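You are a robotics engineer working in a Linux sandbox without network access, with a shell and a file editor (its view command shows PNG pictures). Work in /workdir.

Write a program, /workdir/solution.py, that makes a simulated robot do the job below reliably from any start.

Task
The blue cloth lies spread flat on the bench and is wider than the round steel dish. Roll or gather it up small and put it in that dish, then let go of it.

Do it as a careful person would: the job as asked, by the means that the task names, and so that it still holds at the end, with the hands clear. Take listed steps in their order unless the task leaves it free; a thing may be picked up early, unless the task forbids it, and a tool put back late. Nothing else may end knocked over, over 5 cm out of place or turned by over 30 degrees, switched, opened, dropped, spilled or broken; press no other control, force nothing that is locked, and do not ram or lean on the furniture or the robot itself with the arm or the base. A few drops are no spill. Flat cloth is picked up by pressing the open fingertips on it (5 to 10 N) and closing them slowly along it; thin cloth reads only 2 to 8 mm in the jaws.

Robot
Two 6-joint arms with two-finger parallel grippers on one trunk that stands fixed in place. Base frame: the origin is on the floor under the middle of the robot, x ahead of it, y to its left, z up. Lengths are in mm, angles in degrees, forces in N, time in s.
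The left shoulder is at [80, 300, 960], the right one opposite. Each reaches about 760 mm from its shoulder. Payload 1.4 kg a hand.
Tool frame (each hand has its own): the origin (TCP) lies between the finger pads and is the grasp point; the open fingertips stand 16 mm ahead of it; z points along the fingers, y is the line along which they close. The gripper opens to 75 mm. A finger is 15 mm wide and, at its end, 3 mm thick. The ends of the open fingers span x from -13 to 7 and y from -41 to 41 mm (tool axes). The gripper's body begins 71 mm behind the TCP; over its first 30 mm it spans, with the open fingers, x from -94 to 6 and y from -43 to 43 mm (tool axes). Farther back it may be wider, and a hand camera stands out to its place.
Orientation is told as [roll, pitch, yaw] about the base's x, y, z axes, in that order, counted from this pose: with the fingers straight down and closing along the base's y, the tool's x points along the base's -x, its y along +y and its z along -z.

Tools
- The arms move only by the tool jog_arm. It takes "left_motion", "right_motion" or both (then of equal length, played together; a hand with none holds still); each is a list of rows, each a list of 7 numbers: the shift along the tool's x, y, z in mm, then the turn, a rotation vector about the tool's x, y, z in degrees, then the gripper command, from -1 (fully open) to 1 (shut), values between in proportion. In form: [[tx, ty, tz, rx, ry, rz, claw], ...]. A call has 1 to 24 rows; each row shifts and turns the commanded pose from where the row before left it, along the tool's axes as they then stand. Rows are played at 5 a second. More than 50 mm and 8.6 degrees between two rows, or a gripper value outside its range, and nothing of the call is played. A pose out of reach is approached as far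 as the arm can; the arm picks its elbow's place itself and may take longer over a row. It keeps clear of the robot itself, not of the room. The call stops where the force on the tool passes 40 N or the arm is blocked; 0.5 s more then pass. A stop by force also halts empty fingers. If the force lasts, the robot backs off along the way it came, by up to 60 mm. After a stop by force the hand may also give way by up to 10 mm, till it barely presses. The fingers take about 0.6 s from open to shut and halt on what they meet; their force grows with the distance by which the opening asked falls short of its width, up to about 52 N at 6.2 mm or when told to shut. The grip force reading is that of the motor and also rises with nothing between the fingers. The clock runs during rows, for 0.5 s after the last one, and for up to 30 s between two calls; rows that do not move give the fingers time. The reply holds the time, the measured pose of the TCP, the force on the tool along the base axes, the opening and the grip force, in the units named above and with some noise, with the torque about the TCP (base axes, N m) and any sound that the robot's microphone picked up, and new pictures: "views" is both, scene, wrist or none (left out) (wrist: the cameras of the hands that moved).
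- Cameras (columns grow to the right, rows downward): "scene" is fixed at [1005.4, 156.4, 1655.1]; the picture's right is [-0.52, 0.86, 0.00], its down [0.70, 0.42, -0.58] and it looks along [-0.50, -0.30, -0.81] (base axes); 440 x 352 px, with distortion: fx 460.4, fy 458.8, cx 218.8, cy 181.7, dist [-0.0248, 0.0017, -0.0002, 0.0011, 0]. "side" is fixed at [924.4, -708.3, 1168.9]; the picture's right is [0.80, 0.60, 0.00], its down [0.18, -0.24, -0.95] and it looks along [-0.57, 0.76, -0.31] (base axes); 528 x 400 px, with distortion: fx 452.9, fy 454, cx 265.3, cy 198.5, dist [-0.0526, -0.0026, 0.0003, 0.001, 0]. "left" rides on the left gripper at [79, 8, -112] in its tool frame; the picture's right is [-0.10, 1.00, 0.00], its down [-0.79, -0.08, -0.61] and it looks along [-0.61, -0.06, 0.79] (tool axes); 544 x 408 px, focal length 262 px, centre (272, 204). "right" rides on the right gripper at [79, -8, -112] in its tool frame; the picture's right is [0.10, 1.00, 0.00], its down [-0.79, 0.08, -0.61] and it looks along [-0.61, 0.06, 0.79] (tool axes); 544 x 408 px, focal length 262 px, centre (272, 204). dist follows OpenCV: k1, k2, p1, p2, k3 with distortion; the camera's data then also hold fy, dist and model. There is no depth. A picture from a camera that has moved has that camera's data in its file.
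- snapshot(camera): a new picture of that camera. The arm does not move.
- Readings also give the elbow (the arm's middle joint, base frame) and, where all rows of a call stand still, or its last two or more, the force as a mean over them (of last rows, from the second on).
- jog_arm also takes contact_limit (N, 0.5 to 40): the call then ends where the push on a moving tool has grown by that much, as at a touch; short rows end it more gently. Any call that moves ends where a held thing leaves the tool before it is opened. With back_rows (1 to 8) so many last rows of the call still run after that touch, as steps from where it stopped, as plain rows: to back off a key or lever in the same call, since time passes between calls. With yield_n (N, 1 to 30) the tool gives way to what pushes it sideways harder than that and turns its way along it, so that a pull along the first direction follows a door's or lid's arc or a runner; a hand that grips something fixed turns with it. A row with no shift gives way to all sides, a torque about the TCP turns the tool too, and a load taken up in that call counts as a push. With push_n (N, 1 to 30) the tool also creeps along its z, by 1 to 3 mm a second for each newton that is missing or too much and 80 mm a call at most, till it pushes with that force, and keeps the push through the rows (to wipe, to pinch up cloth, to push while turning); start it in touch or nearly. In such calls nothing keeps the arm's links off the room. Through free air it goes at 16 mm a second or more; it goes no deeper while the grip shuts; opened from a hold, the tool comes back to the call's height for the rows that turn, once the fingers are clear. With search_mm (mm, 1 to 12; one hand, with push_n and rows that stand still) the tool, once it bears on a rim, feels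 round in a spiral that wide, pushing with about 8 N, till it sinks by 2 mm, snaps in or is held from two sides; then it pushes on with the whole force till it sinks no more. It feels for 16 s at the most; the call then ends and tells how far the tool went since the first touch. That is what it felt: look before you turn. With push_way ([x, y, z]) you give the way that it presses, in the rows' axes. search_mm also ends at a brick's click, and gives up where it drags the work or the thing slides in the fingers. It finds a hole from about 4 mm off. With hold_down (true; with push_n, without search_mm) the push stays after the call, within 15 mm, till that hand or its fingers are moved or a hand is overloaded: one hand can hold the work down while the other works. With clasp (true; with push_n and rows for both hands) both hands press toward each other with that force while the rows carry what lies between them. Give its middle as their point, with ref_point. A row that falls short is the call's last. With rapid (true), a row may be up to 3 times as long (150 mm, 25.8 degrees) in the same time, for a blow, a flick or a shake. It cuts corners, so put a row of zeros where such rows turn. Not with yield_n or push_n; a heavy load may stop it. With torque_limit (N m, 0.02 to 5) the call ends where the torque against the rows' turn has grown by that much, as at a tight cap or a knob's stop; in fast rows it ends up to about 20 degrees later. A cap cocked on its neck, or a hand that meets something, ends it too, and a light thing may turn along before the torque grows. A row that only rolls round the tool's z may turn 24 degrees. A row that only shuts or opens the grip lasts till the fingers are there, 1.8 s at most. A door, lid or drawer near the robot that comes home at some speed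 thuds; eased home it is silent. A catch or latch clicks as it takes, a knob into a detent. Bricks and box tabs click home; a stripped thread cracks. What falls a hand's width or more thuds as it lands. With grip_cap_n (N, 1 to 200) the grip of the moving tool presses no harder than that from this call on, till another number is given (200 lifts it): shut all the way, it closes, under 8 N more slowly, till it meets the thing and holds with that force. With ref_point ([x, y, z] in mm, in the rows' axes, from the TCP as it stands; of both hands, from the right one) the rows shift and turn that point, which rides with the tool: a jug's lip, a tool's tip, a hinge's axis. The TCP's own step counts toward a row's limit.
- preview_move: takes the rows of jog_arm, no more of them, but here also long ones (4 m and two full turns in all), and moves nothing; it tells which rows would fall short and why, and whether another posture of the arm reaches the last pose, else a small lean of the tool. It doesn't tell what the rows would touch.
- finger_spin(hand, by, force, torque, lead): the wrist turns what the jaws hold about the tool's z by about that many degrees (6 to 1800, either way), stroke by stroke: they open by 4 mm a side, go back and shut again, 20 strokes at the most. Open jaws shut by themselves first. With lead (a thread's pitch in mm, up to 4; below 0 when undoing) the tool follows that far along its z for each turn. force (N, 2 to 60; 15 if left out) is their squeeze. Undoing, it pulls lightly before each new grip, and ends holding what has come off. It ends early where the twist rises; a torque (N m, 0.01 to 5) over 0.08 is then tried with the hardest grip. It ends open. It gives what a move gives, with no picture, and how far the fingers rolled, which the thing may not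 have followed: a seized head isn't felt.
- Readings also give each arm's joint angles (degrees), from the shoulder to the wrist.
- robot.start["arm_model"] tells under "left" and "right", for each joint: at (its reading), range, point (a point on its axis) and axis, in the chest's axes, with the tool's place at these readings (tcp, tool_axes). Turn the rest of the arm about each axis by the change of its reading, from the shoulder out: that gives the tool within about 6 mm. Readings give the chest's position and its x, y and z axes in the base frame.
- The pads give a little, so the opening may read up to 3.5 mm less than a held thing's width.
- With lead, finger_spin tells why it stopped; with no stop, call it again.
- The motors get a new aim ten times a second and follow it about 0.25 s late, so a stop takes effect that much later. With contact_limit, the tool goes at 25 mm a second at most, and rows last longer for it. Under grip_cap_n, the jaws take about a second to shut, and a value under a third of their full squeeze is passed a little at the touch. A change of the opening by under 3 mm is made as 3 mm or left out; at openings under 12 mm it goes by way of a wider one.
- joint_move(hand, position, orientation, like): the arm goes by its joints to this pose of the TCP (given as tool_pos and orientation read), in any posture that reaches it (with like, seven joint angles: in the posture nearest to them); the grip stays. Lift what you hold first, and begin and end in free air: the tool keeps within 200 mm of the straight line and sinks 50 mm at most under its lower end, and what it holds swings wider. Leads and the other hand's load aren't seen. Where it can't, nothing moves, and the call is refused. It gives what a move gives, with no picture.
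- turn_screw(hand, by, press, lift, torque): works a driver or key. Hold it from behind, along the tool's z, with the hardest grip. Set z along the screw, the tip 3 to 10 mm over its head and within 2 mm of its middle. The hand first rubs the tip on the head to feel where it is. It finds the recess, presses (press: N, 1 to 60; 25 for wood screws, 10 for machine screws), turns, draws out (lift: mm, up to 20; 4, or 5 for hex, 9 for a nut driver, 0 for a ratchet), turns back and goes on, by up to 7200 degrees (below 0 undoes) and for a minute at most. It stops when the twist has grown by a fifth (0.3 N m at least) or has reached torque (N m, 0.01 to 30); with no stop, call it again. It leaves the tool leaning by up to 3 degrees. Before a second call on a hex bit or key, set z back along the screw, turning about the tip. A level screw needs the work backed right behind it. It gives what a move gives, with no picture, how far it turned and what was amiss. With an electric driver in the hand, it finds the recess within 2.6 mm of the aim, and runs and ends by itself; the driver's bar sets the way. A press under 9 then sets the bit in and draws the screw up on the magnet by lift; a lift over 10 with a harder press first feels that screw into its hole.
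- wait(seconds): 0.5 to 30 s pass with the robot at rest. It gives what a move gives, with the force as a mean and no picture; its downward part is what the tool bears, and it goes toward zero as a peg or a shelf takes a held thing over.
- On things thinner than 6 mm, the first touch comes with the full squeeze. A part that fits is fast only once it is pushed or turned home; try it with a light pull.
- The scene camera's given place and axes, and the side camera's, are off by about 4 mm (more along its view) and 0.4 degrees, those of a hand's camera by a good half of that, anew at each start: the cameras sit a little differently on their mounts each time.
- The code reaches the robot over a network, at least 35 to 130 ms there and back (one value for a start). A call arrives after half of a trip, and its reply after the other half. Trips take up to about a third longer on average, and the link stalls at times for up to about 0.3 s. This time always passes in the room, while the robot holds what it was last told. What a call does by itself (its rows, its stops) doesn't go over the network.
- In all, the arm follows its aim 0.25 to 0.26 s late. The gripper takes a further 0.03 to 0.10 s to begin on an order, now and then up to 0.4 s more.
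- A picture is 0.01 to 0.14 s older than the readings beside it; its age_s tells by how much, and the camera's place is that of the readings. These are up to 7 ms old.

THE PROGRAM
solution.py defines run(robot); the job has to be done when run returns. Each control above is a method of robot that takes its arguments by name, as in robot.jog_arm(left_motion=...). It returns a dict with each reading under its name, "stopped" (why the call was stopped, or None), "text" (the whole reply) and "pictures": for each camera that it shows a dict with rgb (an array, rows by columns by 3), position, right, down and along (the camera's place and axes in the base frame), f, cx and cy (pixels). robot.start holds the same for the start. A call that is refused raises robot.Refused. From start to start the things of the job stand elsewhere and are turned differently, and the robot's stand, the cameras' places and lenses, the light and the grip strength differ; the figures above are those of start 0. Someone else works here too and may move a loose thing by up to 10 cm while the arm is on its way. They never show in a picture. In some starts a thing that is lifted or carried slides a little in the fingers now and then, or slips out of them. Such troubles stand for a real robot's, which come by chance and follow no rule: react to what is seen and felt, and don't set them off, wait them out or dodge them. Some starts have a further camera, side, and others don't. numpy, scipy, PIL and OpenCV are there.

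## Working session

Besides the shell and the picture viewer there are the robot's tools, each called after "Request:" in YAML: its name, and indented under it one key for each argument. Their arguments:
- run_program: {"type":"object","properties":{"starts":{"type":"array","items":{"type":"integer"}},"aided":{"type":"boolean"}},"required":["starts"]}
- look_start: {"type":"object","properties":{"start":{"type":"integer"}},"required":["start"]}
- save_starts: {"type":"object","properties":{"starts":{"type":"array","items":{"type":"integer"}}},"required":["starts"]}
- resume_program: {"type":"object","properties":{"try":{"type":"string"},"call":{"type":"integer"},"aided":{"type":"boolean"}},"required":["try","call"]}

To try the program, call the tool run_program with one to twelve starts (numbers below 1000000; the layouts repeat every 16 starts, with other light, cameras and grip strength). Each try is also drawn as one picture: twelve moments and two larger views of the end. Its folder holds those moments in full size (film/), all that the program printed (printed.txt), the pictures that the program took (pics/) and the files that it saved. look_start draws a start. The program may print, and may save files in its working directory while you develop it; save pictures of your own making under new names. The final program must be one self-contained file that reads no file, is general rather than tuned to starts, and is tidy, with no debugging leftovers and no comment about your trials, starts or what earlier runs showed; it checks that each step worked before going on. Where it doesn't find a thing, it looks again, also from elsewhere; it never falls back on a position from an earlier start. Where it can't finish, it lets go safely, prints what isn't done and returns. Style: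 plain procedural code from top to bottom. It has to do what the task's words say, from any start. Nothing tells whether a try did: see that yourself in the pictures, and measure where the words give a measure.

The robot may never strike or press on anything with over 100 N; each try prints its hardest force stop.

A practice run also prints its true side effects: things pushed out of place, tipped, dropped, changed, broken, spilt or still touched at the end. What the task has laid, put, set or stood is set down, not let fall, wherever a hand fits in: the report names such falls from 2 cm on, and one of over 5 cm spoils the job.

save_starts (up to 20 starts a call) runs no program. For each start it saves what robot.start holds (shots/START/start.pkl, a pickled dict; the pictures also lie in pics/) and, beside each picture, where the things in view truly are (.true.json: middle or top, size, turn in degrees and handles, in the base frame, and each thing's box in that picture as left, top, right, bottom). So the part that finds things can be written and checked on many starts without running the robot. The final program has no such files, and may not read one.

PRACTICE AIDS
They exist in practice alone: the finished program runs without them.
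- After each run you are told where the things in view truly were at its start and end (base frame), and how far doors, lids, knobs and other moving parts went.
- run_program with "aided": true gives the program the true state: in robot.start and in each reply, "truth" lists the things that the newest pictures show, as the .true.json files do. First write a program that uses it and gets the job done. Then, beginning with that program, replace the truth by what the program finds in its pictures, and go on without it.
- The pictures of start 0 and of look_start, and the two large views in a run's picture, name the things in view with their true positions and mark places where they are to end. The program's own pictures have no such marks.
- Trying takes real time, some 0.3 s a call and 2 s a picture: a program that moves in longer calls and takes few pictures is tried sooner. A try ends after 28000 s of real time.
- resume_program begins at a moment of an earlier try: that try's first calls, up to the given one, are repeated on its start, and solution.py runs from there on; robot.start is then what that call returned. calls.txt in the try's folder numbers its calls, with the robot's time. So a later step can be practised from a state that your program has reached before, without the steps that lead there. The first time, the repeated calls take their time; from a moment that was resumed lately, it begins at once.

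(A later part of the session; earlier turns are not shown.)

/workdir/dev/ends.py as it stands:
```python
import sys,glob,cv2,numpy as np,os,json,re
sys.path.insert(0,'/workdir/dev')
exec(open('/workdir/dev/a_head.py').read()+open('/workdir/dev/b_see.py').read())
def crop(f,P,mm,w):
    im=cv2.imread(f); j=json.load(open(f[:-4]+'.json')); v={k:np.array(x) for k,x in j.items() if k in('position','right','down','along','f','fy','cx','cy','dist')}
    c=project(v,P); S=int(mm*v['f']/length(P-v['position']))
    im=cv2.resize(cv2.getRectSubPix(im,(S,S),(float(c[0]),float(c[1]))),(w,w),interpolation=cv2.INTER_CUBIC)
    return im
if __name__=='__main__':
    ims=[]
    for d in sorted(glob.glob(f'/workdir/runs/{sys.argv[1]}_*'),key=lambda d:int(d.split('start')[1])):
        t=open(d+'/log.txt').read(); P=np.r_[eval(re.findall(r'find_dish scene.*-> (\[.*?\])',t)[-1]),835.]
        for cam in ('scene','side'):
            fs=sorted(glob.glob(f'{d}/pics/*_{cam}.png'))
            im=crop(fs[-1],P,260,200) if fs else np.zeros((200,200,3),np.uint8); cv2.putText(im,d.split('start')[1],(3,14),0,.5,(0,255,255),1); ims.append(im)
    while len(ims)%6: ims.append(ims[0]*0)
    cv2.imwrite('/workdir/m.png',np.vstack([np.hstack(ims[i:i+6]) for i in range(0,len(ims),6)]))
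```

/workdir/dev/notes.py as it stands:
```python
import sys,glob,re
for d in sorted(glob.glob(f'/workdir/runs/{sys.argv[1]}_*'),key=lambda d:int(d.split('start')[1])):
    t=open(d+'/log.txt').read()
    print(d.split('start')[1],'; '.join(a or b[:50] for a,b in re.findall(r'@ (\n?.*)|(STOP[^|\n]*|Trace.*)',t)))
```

```bash
cd /workdir/dev; python3 notes.py 023 | cut -c1-1500
```

```text
405 GO l6; GO r5; h80 r70 R79/54 t71 c11 d0; F77 r71 R77/50 t70 c2 d0; Lw81 r72; Rw76 r68; F77 r71 R77/50 t70 c2 d0
409 GO l6; h74 r62 R66/45 t68 c3 d0; F76 r74 R70/46 t69 c1 d0; Lw76 r71; Rw82 r68; F76 r74 R70/46 t69 c1 d0
1002 GO l4; GO r8; h80 r74 R94/46 t84 c19 d0; F80 r73 R95/34 t77 c19 d0; Lw97 r81; TUCK; JUMP [0, 18]; F81 r71 R95/44 t77 c20 d20; Lw90 r77; TUCK; JUMP [0, 22]; F81 r76 R92/30 t77 c19 d41; Lw85 r80; Rw90 r77; GO r12; h81 r71 R70/46 t68 c6 d41; h80 r70 R86/56 t80 c12 d41; F80 r70 R70/47 t64 c1 d41; Lw85 r71; Rw73 r67; F80 r70 R70/47 t64 c1 d41
1007 GO l8; h72 r71 R67/40 t73 c1 d0; F73 r72 R68/65 t70 c2 d0; Lw71 r70; Rw79 r73; F73 r73 R68/65 t70 c2 d0
1008 GO l7; GO r13; h78 r70 R64/35 t76 c11 d0; F79 r70 R63/35 t72 c8 d0; Lw82 r69; Rw71 r70; F79 r70 R63/35 t72 c8 d0
52023 GO l8; h74 r70 R72/56 t66 c11 d0; F75 r72 R72/54 t63 c11 d0; Lw83 r74; Rw76 r70; F75 r72 R72/54 t63 c11 d0
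52039 GO l6; h89 r79 R86/47 t66 c2 d0; h78 r73 R79/49 t69 c13 d0; F88 r79 R84/50 t63 c2 d0; F88 r79 R84/50 t63 c2 d0; TUCK; F76 r74 R74/58 t68 c9 d0; Lw77 r68; Rw77 r66; F76 r74 R74/58 t68 c9 d0
730041 GO l8; h100 r69 R100/50 t64 c11 d0; h73 r64 R82/52 t69 c10 d0; OOR ['left hand out of reach, approached as far as the arm can: row 1 (row 1: the arm is stretched; short by 0.0 mm and 3.0 degrees)']; F92 r78 R87/53 t67 c4 d0; F92 r78 R87/53 t67 c4 d0; TUCK; F91 r75 R88/53 t60 c4 d0; F91 r75 R88/53 t60 c4 d0; TUCK; F93 r74 R91/53 t61 c9 d0; F93 r74 R91/53 t61 c9 d0; GO l13; h101 r52 R92/55 t68 c12 d0; h72 r59 R77/50 t72 c20 d0; OOR ["left hand out of reach, approached as far as the arm can: row 1 (row 1: the arm can't take that pose from this posture; short by 0.0 mm and 4.0 degrees)"]; F84 r72 R84/56 t63 c8 d0; F84 r72 R84/56 t63 c8 d0; TUCK; F89 r72 R87/50 t63 c7 d0; F89 r72 R87/50 t63 c7 d0; TUCK; F91 r72 R90/51 t64 c9 d0; F91 r72 R90/51 t64 c9 d0; GO l12; h73 r0 R79/58 t69 c8 d0; F84 r71 R80/58 t71 c9 d0; F84 r71 R80/58 t71 c9 d0; TUCK; F89 r71 R86/60 t67 c12 d0; F89 r71 R86/60 t67 c12 d0; TUCK; F92 r71 R87/54 t68 c13 d0; F92 r71 R87/54 t68 c13 d0; GO l12; h66 r27 R84/56 t73 c11 d0; F91 r71 R84/61 t69 c10 d0; F91 r71 R84/61 t69 c10 d0; TUCK; F97 r71 R91/54 t69 c13 d0; F97 r71 R91/54 t69 c13 d0; TUCK; F97 r71 R92/57 t69 c14 d0; F97 r71 R92/57 t69 c14 d0; GO l12; h98 r55 R87/68 t79 c12 d0; h72 r56 R71/48 t78 c17 d0; OOR ['left hand out of reach, approached as far as the arm can: row 1 (row 1: the arm is stretched; short by 0.0 mm and 3.0 degrees)']; F90 r77 R83/60 t73 c4 d0; F90 r77 R83/60 t73 c4 d0; TUCK; F93 r76 R84/63 t73 c9 d0; F93 r76 R84/63 t73 c9 d0
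730043 GO l4; GO r4; h72 r68 R73/63 t64 c9 d0; F73 r73 R72/65 t65 c4 d0; Lw90 r74; TUCK; F78 r76 R77/62 t72 c13 d0; Lw85 r77; Rw76 r70; F78 r76 R77/62 t72 c13 d0
730051 GO l7; GO r9; h87 r77 R90/51 t76 c12 d0; h86 r77 R77/58 t82 c11 d0; h82 r76 R84/48 t79 c4 d0; F80 r74 R76/48 t71 c0 d0; Lw82 r63; Rw72 r62; F80 r74 R76/48 t71 c0 d0
```

```bash
cd /workdir; cat solution.py | sed -n 1,420p
```

```text
"""Gather the blue cloth and put it in the steel dish.

The cloth is pinched at its middle and lifted so that it hangs in folds. It is lowered into
the dish along a narrowing spiral, which winds it into a small roll, and is let go there.
If one hand cannot reach both things, it sets the gathered cloth down for the other hand.
The dish is then looked at from all sides; what hangs out is tucked in or gathered anew.
Lengths are in mm and angles in degrees, in the robot's base frame.
"""
from types import SimpleNamespace

import cv2
import numpy as np
from scipy.spatial.transform import Rotation

# The bench and the things of the job.
BENCH_Z = 800.0
RIM_Z = BENCH_Z + 42
RIM_RADIUS = 73.0
HEAP_Z = RIM_Z + 6
CLOTH_SIDE = 235.0

# The robot.
HANDS = ("left", "right")
OTHER = {"left": "right", "right": "left"}
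ARM_AXIS = {"left": np.array([60.0, 300.0]), "right": np.array([60.0, -300.0])}
SHOULDER_OUT, SHOULDER_Z = 20.0, 960.0
UPPER_ARM, FOREARM = 264.0, 252.0
WRIST_IN_TOOL = np.array([-43.5, 0.0, -240.5])
CAMERA_IN_TOOL = np.array([79.0, 0.0, -112.0])
FINGERS_DOWN = np.diag([-1.0, 1.0, -1.0])
FULL_GAP = 75.0
TIPS_AHEAD = 10.0

# How far from its arm's axis, and how high, a hand works.
PARK_REACH = 300.0
PINCH_REACH = 680.0
EASY_DISH_REACH = 690.0
FULL_REACH = 745.0
HOVER_Z = BENCH_Z + 105
PARK_Z = BENCH_Z + 160
CLEAR_Z = BENCH_Z + 200
CARRY_Z = BENCH_Z + 260

# The spiral into the dish, as (turns made, radius, height over the bench). Its upper part draws
# the hanging corners in over the rim; its lower part winds the cloth up.
UPPER_SPIRAL = [(0, 0, 260), (0.25, 55, 260), (5.25, 55, 103)]
LOWER_SPIRAL = [(5.25, 55, 103), (6.25, 38, 90), (7.25, 27, 72), (8.25, 18, 60), (8.5, 0, 58)]

# How far the cloth may seem to stand over the rim, and how much more in the view from a hand.
SPILL_ALLOWED = 8.0
HAND_VIEW_ERROR = 5.0
ROUNDS = 14

# The part of the bench that is mapped from the pictures, as a grid seen from above.
CELL = 2.0
GRID = np.stack(np.meshgrid(np.arange(330, 1000, CELL), np.arange(-480, 680, CELL), indexing="ij"), -1)


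class Trouble(Exception):
    """The job cannot be carried on."""


class Slipped(Exception):
    """The cloth has left the fingers."""


# ---------------------------------------------------------------- geometry

def unit(degrees):
    return np.array([np.cos(np.radians(degrees)), np.sin(np.radians(degrees))])


def length(vectors):
    return np.linalg.norm(vectors, axis=-1)


def at_height(xy, z):
    xy = np.asarray(xy, float)
    return np.concatenate([xy, np.full(xy.shape[:-1] + (1,), float(z))], -1)


def tool_pose(reading, hand):
    """Measured position and axes (as columns) of a hand's tool."""
    turn = Rotation.from_euler("xyz", reading[hand + "_orientation"], degrees=True)
    return np.array(reading[hand + "_tool_pos"], float), turn.as_matrix() @ FINGERS_DOWN


def reach_of(hand, xy):
    return length(xy - ARM_AXIS[hand])


def least_reach(xy):
    return np.minimum(reach_of("left", xy), reach_of("right", xy))


def outward(hand, xy):
    return (xy - ARM_AXIS[hand]) / reach_of(hand, xy)[..., None]


def posture(hand, position):
    """Tool axes and elbow for a hand here, with the fingers as steep as the arm's reach allows."""
    out = outward(hand, position[:2])
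    tilts = np.radians(np.arange(20, 91))
    across = reach_of(hand, position[:2]) - SHOULDER_OUT
    across = across + WRIST_IN_TOOL[2] * np.sin(tilts) - WRIST_IN_TOOL[0] * np.cos(tilts)
    up = max(position[2], BENCH_Z + 20) - SHOULDER_Z
    up = up - WRIST_IN_TOOL[2] * np.cos(tilts) - WRIST_IN_TOOL[0] * np.sin(tilts)
    span = np.minimum(np.hypot(across, up), UPPER_ARM + FOREARM - 1)
    rise = np.arctan2(up, across) + np.arccos((UPPER_ARM**2 + span**2 - FOREARM**2) / (2 * UPPER_ARM * span))
    forearm_rise = np.arctan2(up - UPPER_ARM * np.sin(rise), across - UPPER_ARM * np.cos(rise))
    possible = (span <= UPPER_ARM + FOREARM - 18) & (forearm_rise - tilts <= np.radians(6.5))
    pick = np.argmax(possible) if possible.any() else -1
    axes = Rotation.from_euler("yz", [-tilts[pick], np.arctan2(out[1], out[0])]).as_matrix() @ FINGERS_DOWN
    elbow = at_height(ARM_AXIS[hand] + out * (SHOULDER_OUT + UPPER_ARM * np.cos(rise[pick])),
                      SHOULDER_Z + UPPER_ARM * np.sin(rise[pick]))
    return axes, elbow


def project(view, points):
    """Pixels (column, row) at which a camera sees these points."""
    rays = np.asarray(points, float) - view["position"]
    depth = np.maximum(rays @ view["along"], 5.0)
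    x, y = rays @ view["right"] / depth, rays @ view["down"] / depth
    k1, k2, p1, p2, _ = view.get("dist", np.zeros(5))
    r2 = np.minimum(x * x + y * y, 1.5)
    scale = 1 + k1 * r2 + k2 * r2 * r2 + np.clip(2 * p1 * y + 2 * p2 * x, -0.02, 0.02)
    return np.stack([view["f"] * (x * scale + p2 * r2) + view["cx"],
                     view.get("fy", view["f"]) * (y * scale + p1 * r2) + view["cy"]], -1)


# ---------------------------------------------------------------- seeing

def box_corners(xs, ys, zs):
    return np.array([[x, y, z] for x in xs for y in ys for z in zs], float)


def rod_points(a, b, radius):
    ball = box_corners((-1, 0, 1), (-1, 0, 1), (-1, 0, 1))
    ball *= radius / np.maximum(length(ball), 1)[:, None]
    return np.vstack([a + ball, b + ball])


def arm_parts(hand, position, axes, elbow, gap):
    """Point sets whose hulls enclose an arm: first the three of the gripper, then the rest."""
    parts = []
    for side in (-1, 1):
        tip = box_corners((-13, 7), (side * gap / 2, side * (gap / 2 + 4)), (16,))
        root = box_corners((-94, 6), (side * gap / 2, side * (gap / 2 + 24)), (-71,))
        parts.append(np.vstack([tip, root]))
    parts.append(box_corners((-94, 6), (-46, 46), (-105, -71)))
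    parts.append(rod_points(WRIST_IN_TOOL + [0, 0, 120], WRIST_IN_TOOL, 42))
    parts.append(rod_points(WRIST_IN_TOOL + [-40, 0, 70], WRIST_IN_TOOL, 52))
    parts.append(rod_points(CAMERA_IN_TOOL * [0, 0, 1], CAMERA_IN_TOOL, 20))
    parts = [position + part @ axes.T for part in parts]
    parts.append(rod_points(position + axes @ WRIST_IN_TOOL, elbow + [0, 0, 50], 50))
    parts.append(rod_points(elbow, at_height(ARM_AXIS[hand], SHOULDER_Z), 55))
    return parts


def silhouette(view, parts):
    """Mask of the pixels that these parts cover."""
    mask = np.zeros(view["rgb"].shape[:2], np.uint8)
    for part in parts:
        if np.max((part - view["position"]) @ view["along"]) > 20:
            hull = cv2.convexHull(np.clip(project(view, part), -9000, 9000).astype(np.int32))
            cv2.fillConvexPoly(mask, hull, 1)
    return cv2.dilate(mask, np.ones((5, 5), np.uint8)) > 0


def make_view(name, picture, reading):
    """A picture with its colour classes and with a mask of what the robot leaves clear."""
    view = dict(picture, name=name)
    rgb = cv2.GaussianBlur(picture["rgb"].astype(np.float32), (0, 0), 0.7)
    red, green, blue = np.moveaxis(rgb, -1, 0)
    total = red + green + blue + 25
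    view["warmth"] = (red - blue) / total
    view["light"] = np.log(total)
    is_blue = (view["warmth"] < -0.06) & (blue - green > 0.45 * (blue - red)) & (blue - red > 15)
    view["blue"] = cv2.morphologyEx(is_blue.astype(np.uint8), cv2.MORPH_OPEN, np.ones((3, 3))) > 0
    view["green"] = (green - red) / total > 0.03
    parts = []
    for hand in HANDS:
        arm = arm_parts(hand, *tool_pose(reading, hand), np.array(reading[hand + "_elbow"]),
                        reading[hand + "_finger_gap"])
        parts += arm[:3] if hand == name else arm
    view["clear"] = ~silhouette(view, parts)
    if name in HANDS:
        view["clear"][int(view["cy"] + 0.55 * view["f"]):] = False
    return view


def from_above(view, z, *layers):
    """Layers of a picture, laid on the grid as though all that they show were at height z."""
    pixels = project(view, at_height(GRID, z)).astype(np.float32)
    return [cv2.remap(np.float32(layer), pixels, None, cv2.INTER_LINEAR) for layer in layers]


def look(job, camera):
    return make_view(camera, job.robot.snapshot(camera=camera)["pictures"][camera], job.reading)


def aligned(view, seen, true):
    """The view with its camera turned so that what it shows at one point comes to lie at another."""
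    turn = Rotation.align_vectors([true - view["position"]], [seen - view["position"]])[0]
    return dict(view, **{axis: turn.apply(view[axis]) for axis in ("right", "down", "along")})


def shifted(layer, offset):
    """The layer's value at this offset from each cell."""
    dx, dy = offset / CELL
    return cv2.warpAffine(layer, np.float32([[1, 0, -dy], [0, 1, -dx]]), layer.shape[1::-1])


def slide(layer, pattern):
    """For each cell, the sum of the layer under the pattern centred there."""
    return cv2.filter2D(layer, -1, np.float32(pattern), borderType=cv2.BORDER_CONSTANT)


def best_cell(score):
    index = np.unravel_index(np.argmax(score), score.shape)
    return GRID[index].copy(), float(score[index])


# ---------------------------------------------------------------- finding the dish

def rim_scores(view):
    """For each cell, how plainly the picture shows a rim round it: an edge, grey inside and warmer outside."""
    warmth, light, clear = from_above(view, RIM_Z, view["warmth"], view["light"], view["clear"] & ~view["blue"])
    clear = cv2.erode(np.float32(clear > 0.99), np.ones((7, 7)))
    warm_x, warm_y = np.gradient(cv2.GaussianBlur(warmth, (0, 0), 1.3))
    light_x, light_y = np.gradient(cv2.GaussianBlur(light, (0, 0), 1.0))
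    angles = np.arange(0, 360, 7.5)
    votes, seen = np.zeros_like(clear), np.zeros_like(clear)
    for angle in angles:
        c, s = np.float32(unit(angle))
        warmer = warm_x * c + warm_y * s - 1.5 * np.abs(warm_x * s - warm_y * c)
        edge = np.abs(light_x * c + light_y * s) - 2 * np.abs(light_x * s - light_y * c)
        vote = 0.7 * np.clip(warmer / 0.007, 0, 1) + 0.3 * np.clip(edge / 0.04, 0, 1)
        votes += shifted(vote * clear, RIM_RADIUS * unit(angle))
        seen += shifted(clear, RIM_RADIUS * unit(angle))
    return cv2.GaussianBlur(votes / np.maximum(seen, 0.55 * len(angles)), (0, 0), 0.8)


def find_dish(view):
    """The middle of the dish, or None."""
    green, = from_above(view, RIM_Z, view["green"] & ~view["blue"])
    scores = rim_scores(view) - cv2.blur(green, (55, 55))
    place, score = best_cell(scores * (least_reach(GRID) < FULL_REACH + RIM_RADIUS))
    return place if score > 0.52 else None


def edges_from_above(view):
    """Brightness edges at rim height, and the cells, free of cloth and robot, where they count."""
    light, clear = from_above(view, RIM_Z, view["light"], view["clear"] & ~view["blue"])
    clear = cv2.erode(np.float32(clear > 0.99), np.ones((5, 5)))
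    edges = np.dstack(np.gradient(cv2.GaussianBlur(light, (0, 0), 1.0)))
    return edges * (clear / (length(edges) + 0.04))[..., None], clear


def dish_pattern(view, dish):
    """The edges and the outline of the dish's wall, by which it is known when partly covered."""
    ring = (RIM_RADIUS + 3) * unit(np.arange(0, 360, 10)).T
    outline = np.vstack([at_height(dish + ring, RIM_Z), at_height(dish + 0.85 * ring, BENCH_Z)])
    wall, = from_above(view, RIM_Z, silhouette(view, [outline]))
    edges, clear = edges_from_above(view)
    wall *= clear * (length(GRID - dish) > 0.6 * RIM_RADIUS)
    half = 70
    window = np.s_[:2 * half + 1, :2 * half + 1]
    return [shifted(layer, dish - GRID[half, half])[window] for layer in (edges * wall[..., None], wall)]


def follow_dish(job):
    """Take a new picture and bring the dish's place up to date. False if the dish is lost."""
    job.view = look(job, job.camera)
    edges, clear = edges_from_above(job.view)
    known_edges, wall = job.dish_pattern
    whole = np.sum(known_edges**2)
    in_view = slide(clear, length(known_edges)**2)
    agreement = slide(edges[..., 0], known_edges[..., 0]) + slide(edges[..., 1], known_edges[..., 1])
    scores = 2 * agreement / (in_view + slide(length(edges)**2, wall) + 0.2 * whole)
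    distance = length(GRID - job.dish)
    place, score = best_cell(scores * (distance < 130))
    unmoved = scores[distance < 2].max()
    if score > max(0.5, unmoved + 0.1):
        job.dish = place
        return True
    return unmoved > 0.3 or in_view[distance < 2].max() < 0.3 * whole


def dish_moved(job):
    before = job.dish
    return not follow_dish(job) or length(job.dish - before) > 12


# ---------------------------------------------------------------- finding the cloth

def blue_patches(view, z):
    """The blue patches on the grid at height z, largest first."""
    blue = from_above(view, z, view["blue"] & view["clear"])[0] > 0.5
    count, labels = cv2.connectedComponents(cv2.dilate(np.uint8(blue), np.ones((9, 9))))
    patches = [blue & (labels == label) for label in range(1, count)]
    patches = [patch for patch in patches if patch.sum() * CELL**2 > 200]
    return sorted(patches, key=np.sum, reverse=True)


def cloth_patch(view, z, least_share):
    """The largest blue patch within reach, if it is this share of the cloth's size, else None."""
    for patch in blue_patches(view, z):
        if patch.sum() * CELL**2 > least_share * CLOTH_SIDE**2 and least_reach(GRID[patch]).min() < FULL_REACH:
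            return patch
    return None


def find_spread_cloth(view):
    """The cells of the cloth-sized square that agrees best with what is in view, or None."""
    patch = cloth_patch(view, BENCH_Z + 3, 0.3)
    if patch is None:
        return None
    clear, = from_above(view, BENCH_Z + 3, view["clear"])
    evidence = np.float32(np.where(patch, 1, -1) * clear)
    offsets = GRID[:171, :171] - GRID[85, 85]
    fits = []
    for angle in range(0, 90, 5):
        square = np.maximum(np.abs(offsets @ unit(angle)), np.abs(offsets @ unit(angle + 90))) < CLOTH_SIDE / 2
        middle, score = best_cell(cv2.GaussianBlur(slide(evidence, square), (0, 0), 4))
        fits.append((score, middle + offsets[square]))
    return max(fits, key=lambda fit: fit[0])[1]


def find_crumpled_cloth(view, dish):
    """The cells that the cloth covers, in the dish or on the bench, or None."""
    patch = cloth_patch(view, HEAP_Z, 0.1)
    if patch is None or length(GRID[patch].mean(0) - dish) > RIM_RADIUS:
        patch = cloth_patch(view, BENCH_Z + 25, 0.1)
    return None if patch is None else GRID[patch]


def cloth_moved(before, now):
    changed = (before["blue"] != now["blue"]) & before["clear"] & now["clear"]
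    changed, = from_above(now, BENCH_Z, cv2.morphologyEx(np.uint8(changed), cv2.MORPH_OPEN, np.ones((3, 3))))
    return changed.sum() * CELL**2 > 0.045 * CLOTH_SIDE**2


def measure_spill(view, dish, depth=np.inf):
    """How far and which way the cloth sticks out over the rim, and the radius that it needs.

    A heap that narrows upward from the rim does not count, though it hides the bench behind.
    Nor does cloth that appears more than depth behind the middle of the dish.
    """
    to_camera = view["position"] - at_height(dish, HEAP_Z)
    patches = [GRID[patch] - dish for patch in blue_patches(view, HEAP_Z)]
    cells = np.vstack([np.zeros((0, 2))] + [cells for cells in patches if length(cells).min() < RIM_RADIUS + 30])
    cells = cells[cells @ to_camera[:2] > -depth * length(to_camera[:2])]
    if len(cells) < 50:
        return SimpleNamespace(over=0.0, way=unit(0), radius=0.0)
    heights = np.arange(0, 50, 4)
    sight_lines = cells + heights[:, None, None] * (to_camera[:2] - cells) / to_camera[2]
    extents = length(sight_lines) + 0.75 * heights[:, None]
    cells, extents = sight_lines[extents.argmin(0), np.arange(len(cells))], extents.min(0)
    far = np.argsort(extents)[-4]
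    return SimpleNamespace(over=extents[far] - RIM_RADIUS, way=cells[far] / length(cells[far]),
                           radius=cv2.minEnclosingCircle(np.float32(cells))[1])


def trued_on_dish(view, dish):
    """A hand's view of the filled dish, corrected roughly by the cloth and then by the rim."""
    for _ in range(2):
        patch = cloth_patch(view, HEAP_Z, 0.1)
        if patch is not None:
            view = aligned(view, at_height(GRID[patch].mean(0), HEAP_Z), at_height(dish, HEAP_Z + 6))
    for _ in range(2):
        seen, score = best_cell(rim_scores(view) * (length(GRID - dish) < 35))
        if score > 0.3:
            view = aligned(view, at_height(seen, RIM_Z), at_height(dish, RIM_Z))
    return view


# ---------------------------------------------------------------- moving

def claw_for(gap):
    return float(1 - 2 * gap / FULL_GAP)


def play(job, hand, rows):
    """Play rows on one hand, keeping track of its commanded pose. False if they were stopped."""
    for first in range(0, len(rows), 24):
        batch = np.array(rows[first:first + 24], float)
        job.reading = job.robot.jog_arm(**{hand + "_motion": batch.tolist()})
        position, axes = job.aim[hand]
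        for row in batch:
            position = position + axes @ row[:3]
            axes = axes @ Rotation.from_rotvec(row[3:6], degrees=True).as_matrix()
        fell_short = job.reading["stopped"] or (batch[:, :6].any() and "out of reach" in job.reading["text"])
        job.aim[hand] = tool_pose(job.reading, hand) if fell_short else (position, axes)
        job.claw[hand] = batch[-1, 6]
        if job.reading["stopped"]:
            return False
    return True


def move(job, hand, points, step=25.0):
    """Move a hand through these points, by at most step mm a row. False if it was stopped."""
    position, axes = job.aim[hand]
    rows = []
    for point in points:
        turn = Rotation.from_matrix(axes.T @ posture(hand, point)[0]).as_rotvec(degrees=True)
        count = int(max(length(point - position) / step, length(turn) / 8)) + 1
        for _ in range(count):
            rows.append([*(point - position) @ axes / count, *turn / count, job.claw[hand]])
            axes = axes @ Rotation.from_rotvec(turn / count, degrees=True).as_matrix()
        position = point
    return play(job, hand, rows)


def move_to_height(job, hand, z, step=25.0):
    return move(job, hand, [at_height(job.aim[hand][0][:2], z)], step)


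def open_to(job, hand, gap):
    return play(job, hand, [[0, 0, 0, 0, 0, 0, claw_for(gap)]])
```

```bash
cd /workdir; cat solution.py | sed -n 420,900p
```

```text
    return play(job, hand, [[0, 0, 0, 0, 0, 0, claw_for(gap)]])


def close_slowly(job, hand):
    """Shut the fingers bit by bit, with a slight rub that keeps their tips down on the cloth."""
    claws = np.linspace(claw_for(job.reading[hand + "_finger_gap"]), 0.4, 9)[1:].clip(-1, 1)
    rows = [[1.5 * (-1)**index, 0, 0, 0, 0, 0, claw] for index, claw in enumerate(claws)]
    return play(job, hand, rows + [[0, 0, 0, 0, 0, 0, 1]])


def parking_places(scene, hand):
    """Places near the trunk for a hand; first those that hide least of the bench from the camera."""
    bench = GRID[::10, ::10].reshape(-1, 2)
    bench = bench[(np.abs(bench[:, 0] - 660) < 130) & (np.abs(bench[:, 1] - 100) < 380)]
    pixels = np.float32(project(scene, at_height(bench, BENCH_Z)))[None]

    def hidden(place):
        parts = arm_parts(hand, place, *posture(hand, place), FULL_GAP)
        return cv2.remap(np.float32(silhouette(scene, parts)), pixels, None, cv2.INTER_NEAREST).sum()

    headings = (0, 20, -20, 40, -40)
    return sorted((at_height(ARM_AXIS[hand] + PARK_REACH * unit(h), PARK_Z) for h in headings), key=hidden)


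def travel(job, hand, point):
    """Take an empty hand to a point in free air, clear over the things on the bench."""
    for _ in range(3):
        if length(tool_pose(job.reading, hand)[0] - point) < 25:
            return
        way = [at_height(end[:2], max(end[2], PARK_Z - 20)) for end in (job.aim[hand][0], point)]
        move(job, hand, way + [point], 35)
        if length(tool_pose(job.reading, hand)[0] - job.aim[hand][0]) >= 25:
            job.aim[hand] = tool_pose(job.reading, hand)
    raise Trouble(f"the {hand} arm does not get where it is sent")


def park_hands(job, choice=0):
    for hand in HANDS:
        job.claw[hand] = claw_for(FULL_GAP)
        travel(job, hand, job.parking[hand][choice])


# ---------------------------------------------------------------- planning

def hand_for_dish(holder, dish):
    """The hand that is to put the cloth in: the one that has it, unless the other is far better off."""
    reach = reach_of(holder, dish)
    return OTHER[holder] if reach > max(EASY_DISH_REACH, reach_of(OTHER[holder], dish) + 30) else holder


def clear_of_dish(hand, xy, dish):
    """Whether the open fingers, and the camera behind them, miss the dish at a pinch here."""
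    out = outward(hand, xy)
    return np.min([length(xy + out * along - dish) for along in range(-140, 21, 20)], 0) > RIM_RADIUS + 55


def choose_pinch(cells, dish):
    """The hand and the place for a pinch as near to the middle of the cloth as can be."""
    options = []
    for hand in HANDS:
        reach = reach_of(hand, cells)
        on_bench = (reach < PINCH_REACH) & clear_of_dish(hand, cells, dish)
        in_dish = (reach < FULL_REACH) & (length(cells - dish) < 20)
        places = cells[on_bench | in_dish]
        if len(places):
            off_middle = length(places - cells.mean(0))
            detour = 50 * (hand_for_dish(hand, dish) != hand) + reach_of(hand, dish) / 20
            options.append((off_middle.min() + detour, hand, places[np.argmin(off_middle)]))
    if not options:
        raise Trouble("no hand can reach it")
    return min(options, key=lambda option: option[0])[1:]


def handover_spot(job):
    """A spot that both hands reach, on the stretch of bench between the cloth and the dish."""
    covered = np.vstack([job.cloth_ground, GRID[length(GRID - job.dish) < RIM_RADIUS]])
    stretch = np.zeros(GRID.shape[:2], np.uint8)
    cv2.fillConvexPoly(stretch, cv2.convexHull(np.int32((covered - GRID[0, 0]) / CELL)[:, ::-1].copy()), 1)
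    room = cv2.distanceTransform(stretch, cv2.DIST_L2, 5) * CELL
    free = (room > 40) & (length(GRID - job.dish) > RIM_RADIUS + 95)
    cost = np.full(room.shape, PINCH_REACH - 45)
    for hand in HANDS:
        free &= clear_of_dish(hand, GRID, job.dish)
        cost = np.maximum(cost, reach_of(hand, GRID))
    if not free.any():
        raise Trouble("there is no room to hand the cloth over")
    return best_cell(np.where(free, 0.2 * room - cost, -np.inf))[0]


def tips_at(job, hand, xy, z):
    """The tool position at height z that has the fingertips over xy.

    It is drawn in till the arm reaches it with the hand's camera clear of the bench and the rim.
    """
    out = outward(hand, xy)
    for short in np.arange(TIPS_AHEAD, 160, 4):
        point = at_height(xy - short * out, max(z, BENCH_Z + 45))
        camera = point + posture(hand, point)[0] @ CAMERA_IN_TOOL
        over_dish = job.dish is not None and length(camera[:2] - job.dish) < RIM_RADIUS + 27
        if reach_of(hand, point[:2]) <= FULL_REACH and camera[2] >= (RIM_Z if over_dish else BENCH_Z) + 25:
            break
    return at_height(point[:2], z)


def spiral(job, hand, shape):
    """The tool positions along a part of the spiral into the dish."""
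    turns, radii, heights = np.transpose(shape)
    out = outward(hand, job.dish)
    first_angle = np.degrees(np.arctan2(out[1], out[0])) - 90
    points = []
    for turn in np.arange(turns[0], turns[-1] + 0.01, 1 / 16):
        xy = job.dish + np.interp(turn, turns, radii) * unit(first_angle + 360 * turn)
        points.append(tips_at(job, hand, xy, BENCH_Z + np.interp(turn, turns, heights)))
    return points


# ---------------------------------------------------------------- the steps of the job

def search(job, name, find):
    """Look for a thing from one place after another; returns the finding and the camera."""
    for choice in (0, 1):
        park_hands(job, choice)
        for camera in job.fixed_cameras:
            found = find(look(job, camera))
            if found is not None:
                return found, camera
    for hand in HANDS:
        travel(job, hand, at_height(ARM_AXIS[hand] * [1, 0.5] + [360, 0], CARRY_Z))
        found = find(look(job, hand))
        if found is not None:
            middle = found.reshape(-1, 2).mean(0)
            travel(job, hand, tips_at(job, hand, middle - 100 * outward(hand, middle), PARK_Z))
            found = find(look(job, hand))
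        park_hands(job)
        if found is not None:
            return found, hand
    raise Trouble(f"the {name} cannot be found")


def survey(job):
    """With the hands out of the way, locate the dish; returns the cells that the cloth covers."""
    park_hands(job)
    if job.dish is None or not follow_dish(job):
        job.dish, camera = search(job, "dish", find_dish)
        job.camera = camera if camera in job.fixed_cameras else "scene"
        job.view = look(job, job.camera)
        job.dish_pattern = dish_pattern(job.view, job.dish)
    if job.cloth_state == "spread":
        job.cloth_ground = search(job, "cloth", find_spread_cloth)[0]
        return job.cloth_ground
    return search(job, "cloth", lambda view: find_crumpled_cloth(view, job.dish))[0]


def cloth_on_fingers(job, hand):
    """Whether the hand's camera sees cloth hang from the fingertips."""
    view = look(job, hand)
    position, axes = tool_pose(job.reading, hand)
    half = job.reading[hand + "_finger_gap"] / 2
    tips = position + box_corners((0,), (-half, half), (TIPS_AHEAD,)) @ axes.T
    under_tips = silhouette(view, [np.vstack([rod_points(tip, tip - [0, 0, 25], 10) for tip in tips])])
    return np.sum(view["blue"] & under_tips) > 0.2 * np.sum(under_tips)


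def cloth_in_jaws(job, hand):
    return job.claw[hand] == 1 and job.reading[hand + "_finger_gap"] > 0.8


def carry(job, hand, points, step=25.0):
    """Move the hand that holds the cloth through these points."""
    for _ in range(3):
        arrived = move(job, hand, points, step)
        if not (cloth_in_jaws(job, hand) or cloth_on_fingers(job, hand)):
            raise Slipped
        if arrived:
            return
        points = points[-1:]
    raise Trouble(f"the {hand} arm is blocked")


def withdraw(job, hand):
    """Lift the fingers out of the cloth, opening them fully above it, and see that it stays behind."""
    low, axes = job.aim[hand]
    move_to_height(job, hand, max(low[2], HOVER_Z - 5), 12)
    job.claw[hand] = claw_for(FULL_GAP)
    for _ in range(3):
        move_to_height(job, hand, CLEAR_Z, 15)
        if not cloth_on_fingers(job, hand):
            return
        resting = at_height(low[:2], BENCH_Z + 55)
        move(job, hand, [resting, resting - 70 * axes[:, 2]], 12)
    raise Trouble("it clings to the fingers")


def let_go(job, hand):
    """Open just wide enough for the pinched folds, so that the fingers do not push the cloth aside."""
    open_to(job, hand, np.clip(4.5 * job.reading[hand + "_finger_gap"], 26, FULL_GAP))
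    withdraw(job, hand)
    job.cloth_state = "set down"


def set_down(job, hand):
    """Stand the hanging cloth where it is."""
    move_to_height(job, hand, BENCH_Z + 50, 20)
    let_go(job, hand)


def pick_up(job, hand, place):
    """Pinch the cloth at this place and lift it till it hangs in folds. False if it does not."""
    if job.cloth_state == "set down":
        gap, press_z, skid = 65, BENCH_Z + 32, 0
    else:
        gap, press_z, skid = FULL_GAP, BENCH_Z + (5 if length(place - job.dish) < RIM_RADIUS else -22), 5
    press = tips_at(job, hand, place - skid * outward(hand, place), press_z)
    job.claw[hand] = claw_for(gap)
    before = job.view
    travel(job, hand, at_height(press[:2], BENCH_Z + 65 if job.cloth_state == "spread" else HOVER_Z))
    if dish_moved(job) or cloth_moved(before, job.view):
        return False
    job.cloth_state = "crumpled"
    for _ in range(2):
        move(job, hand, [press], 12)
        if close_slowly(job, hand):
            break
    job.claw[hand] = 1.0
    carry(job, hand, [at_height(press[:2], BENCH_Z + 50), at_height(press[:2], CARRY_Z)])
    if cloth_on_fingers(job, hand):
        return True
    set_down(job, hand)
    return False


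def lower_over(job, hand, xy, way_down):
    """Bring the cloth over xy and lower it by this way. If the dish has been moved, back off instead."""
    for points in ([tips_at(job, hand, xy, CARRY_Z)], way_down):
        carry(job, hand, points)
        if dish_moved(job):
            carry(job, hand, [tips_at(job, hand, spot, CARRY_Z) for spot in (xy, job.cloth_ground.mean(0))])
            follow_dish(job)
            return False
    return True


def wind_in(job, hand):
    """Wind the cloth into the dish, draw it away from where it sticks out, and let go."""
    carry(job, hand, spiral(job, hand, LOWER_SPIRAL))
    shift = np.zeros(2)
    for _ in range(3):
        follow_dish(job)
        spill = measure_spill(job.view, job.dish)
        if spill.over < SPILL_ALLOWED:
            break
        shift -= spill.way * (spill.over + 3)
        shift *= 35 / max(35, length(shift))
        carry(job, hand, [tips_at(job, hand, job.dish + shift - 15 * spill.way, BENCH_Z + 78),
                          tips_at(job, hand, job.dish + shift, BENCH_Z + 57)], 10)
    carry(job, hand, [tips_at(job, hand, job.dish + shift, BENCH_Z + 38)], 10)
    let_go(job, hand)


def pat_down(job, hand):
    """Settle the far and the near half of the heap in the dish with a light press."""
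    job.claw[hand] = claw_for(50)
    for along in (25, -25):
        spot = job.dish + along * outward(hand, job.dish)
        above = tips_at(job, hand, spot, HOVER_Z + 15)
        if not move(job, hand, [above]) or dish_moved(job):
            break
        move(job, hand, [tips_at(job, hand, spot, BENCH_Z + 30)], 12)
        move(job, hand, [above], 15)
    withdraw(job, hand)


def deliver(job, hand):
    """Put the hanging cloth in the dish, or else where the other hand can take it on."""
    for _ in range(3):
        if hand_for_dish(hand, job.dish) != hand:
            break
        if lower_over(job, hand, job.dish, spiral(job, hand, UPPER_SPIRAL)):
            wind_in(job, hand)
            pat_down(job, hand)
            return
    for _ in range(2):
        spot = handover_spot(job)
        if lower_over(job, hand, spot, [tips_at(job, hand, spot, HOVER_Z)]):
            break
    set_down(job, hand)


def spill_seen_by(job, hand):
    """The spill on that side of the dish which faces this hand's arm."""
    distance = min(520, reach_of(hand, job.dish) - 150)
    travel(job, hand, at_height(ARM_AXIS[hand] + distance * outward(hand, job.dish), CLEAR_Z + 20))
    view = look(job, hand)
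    park_hands(job)
    return measure_spill(trued_on_dish(view, job.dish), job.dish, depth=40)


def find_spill(job, allowed):
    """Look at the filled dish from all sides. The first spill of more than is allowed, or None."""
    if measure_spill(job.view, job.dish).over <= allowed:
        for hand in HANDS:
            spill = spill_seen_by(job, hand)
            if spill.over > allowed + HAND_VIEW_ERROR:
                return spill
        follow_dish(job)
    spill = measure_spill(job.view, job.dish)
    return spill if spill.over > allowed else None


def tuck_in(job, spill):
    """Rest the fingertips on the cloth just inside the rim and stroke it toward the middle."""
    hand = min(HANDS, key=lambda hand: reach_of(hand, job.dish))
    first = job.dish + 48 * spill.way
    last = first - min(spill.over + 22, 70) * spill.way
    job.claw[hand] = claw_for(16)
    travel(job, hand, at_height(tips_at(job, hand, first, BENCH_Z)[:2], HOVER_Z))
    if dish_moved(job):
        return
    for z in np.arange(BENCH_Z + 44, BENCH_Z + 10, -10):
        move(job, hand, [tips_at(job, hand, first, z)], 10)
        if tool_pose(job.reading, hand)[0][2] > z + 18:
            break
    move(job, hand, [tips_at(job, hand, last, max(z, BENCH_Z + 30))], 10)
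    move_to_height(job, hand, HOVER_Z + 15, 12)
    pat_down(job, hand)


def gather_into_dish(job):
    tucks = 0
    for done in range(ROUNDS + 1):
        cells = survey(job)
        in_dish = job.cloth_state == "set down" and length(cells.mean(0) - job.dish) < RIM_RADIUS
        spill = find_spill(job, SPILL_ALLOWED + done / 3) if in_dish else None
        if in_dish and spill is None:
            return
        if done == ROUNDS:
            raise Trouble("it sticks out over the rim" if in_dish else "it could not be brought there")
        if in_dish and spill.radius < RIM_RADIUS + 14 and tucks < 2:
            tucks += 1
            tuck_in(job, spill)
            continue
        tucks = 0
        hand, place = choose_pinch(cells, job.dish)
        try:
            if pick_up(job, hand, place):
                deliver(job, hand)
        except Slipped:
            print("The fingers do not have the cloth; looking for it again.")


def give_up(job):
    """Set down whatever is held and take the hands away, as far as the arms still move."""
    try:
        for hand in HANDS:
            if cloth_in_jaws(job, hand):
                set_down(job, hand)
        if not any(cloth_on_fingers(job, hand) for hand in HANDS):
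            park_hands(job)
    except (Trouble, job.robot.Refused) as trouble:
        print(f"The hands are not clear: {trouble}.")


def run(robot):
    start = robot.start
    job = SimpleNamespace(
        robot=robot,
        reading=start,
        aim={hand: tool_pose(start, hand) for hand in HANDS},
        claw={hand: claw_for(FULL_GAP) for hand in HANDS},
        parking={hand: parking_places(start["pictures"]["scene"], hand) for hand in HANDS},
        fixed_cameras=[camera for camera in ("scene", "side") if camera in start["pictures"]],
        camera=None, view=None, dish=None, dish_pattern=None,
        cloth_state="spread", cloth_ground=None)
    try:
        gather_into_dish(job)
    except (Trouble, robot.Refused) as trouble:
        print(f"Not done: the cloth is not gathered in the dish; {trouble}.")
        give_up(job)
    else:
        print("The cloth lies gathered in the dish.")
```

```bash
cd /workdir; ls -d runs/023_*; ls runs/023_*730041* | head -30; grep -n -E "# follow|JUMP|LOST|cloth_moved|TUCK|GO " runs/023_*1002*/log.txt | cut -c1-200 | head -80; cat dev/last3.py
```

```text
runs/023_start1002
runs/023_start1007
runs/023_start1008
runs/023_start405
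runs/023_start409
runs/023_start52023
runs/023_start52039
runs/023_start730041
runs/023_start730043
runs/023_start730051
calls.txt
film
film.png
log.txt
pics
printed.txt
solution.py
7:# follow 0.85 other 0.47 seen 1.00
9:* cloth_moved scene scene -> False
16:@ GO l4
19:# follow 0.85 other 0.47 seen 1.00
22:# follow 0.89 other 0.48 seen 1.00
33:# follow 0.90 other 0.48 seen 1.00
38:# follow 0.89 other 0.47 seen 1.00
40:* cloth_moved scene scene -> False
47:@ GO r8
49:# follow 0.89 other 0.48 seen 1.00
52:# follow 0.68 other 0.39 seen 0.52
56:# follow 0.77 other 0.44 seen 0.42
68:# follow 0.78 other 0.44 seen 0.44
73:# follow 0.78 other 0.44 seen 0.42
82:# follow 0.79 other 0.43 seen 0.42
91:@ TUCK
93:# follow 0.78 other 0.44 seen 0.42
100:# follow 0.18 other 0.69 seen 0.43
101:@ JUMP [0, 18]
109:# follow 0.69 other 0.47 seen 0.45
118:@ TUCK
120:# follow 0.69 other 0.48 seen 0.45
127:# follow 0.12 other 0.61 seen 0.44
128:@ JUMP [0, 22]
136:# follow 0.64 other 0.41 seen 0.47
151:# follow 0.64 other 0.41 seen 0.45
153:* cloth_moved scene scene -> False
160:@ GO r12
162:# follow 0.78 other 0.48 seen 1.00
165:# follow 0.57 other 0.39 seen 0.49
169:# follow 0.62 other 0.41 seen 0.47
174:# follow 0.53 other 0.32 seen 0.53
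186:# follow 0.60 other 0.35 seen 0.39
191:# follow 0.56 other 0.32 seen 0.33
200:# follow 0.58 other 0.31 seen 0.36
213:# follow 0.58 other 0.31 seen 0.36
import sys,glob,re
exec(open('/workdir/dev/ends.py').read().split("if __name__")[0])
rows=[]
for n in sys.argv[1:]:
    d='/workdir/runs/'+n; t=open(d+'/log.txt').read(); P=np.r_[eval(re.findall(r'dish=(\[.*?\])',t)[-1]),835.]
    row=[]
    for cam in ('scene','left','right'):
        im=crop(sorted(glob.glob(f'{d}/pics/*_{cam}.png'))[-1],P,280,380)
        row.append(im if cam=='scene' else im[::-1,::-1])
    rows.append(np.hstack(row))
cv2.imwrite('/workdir/m.png',np.vstack(rows))
```

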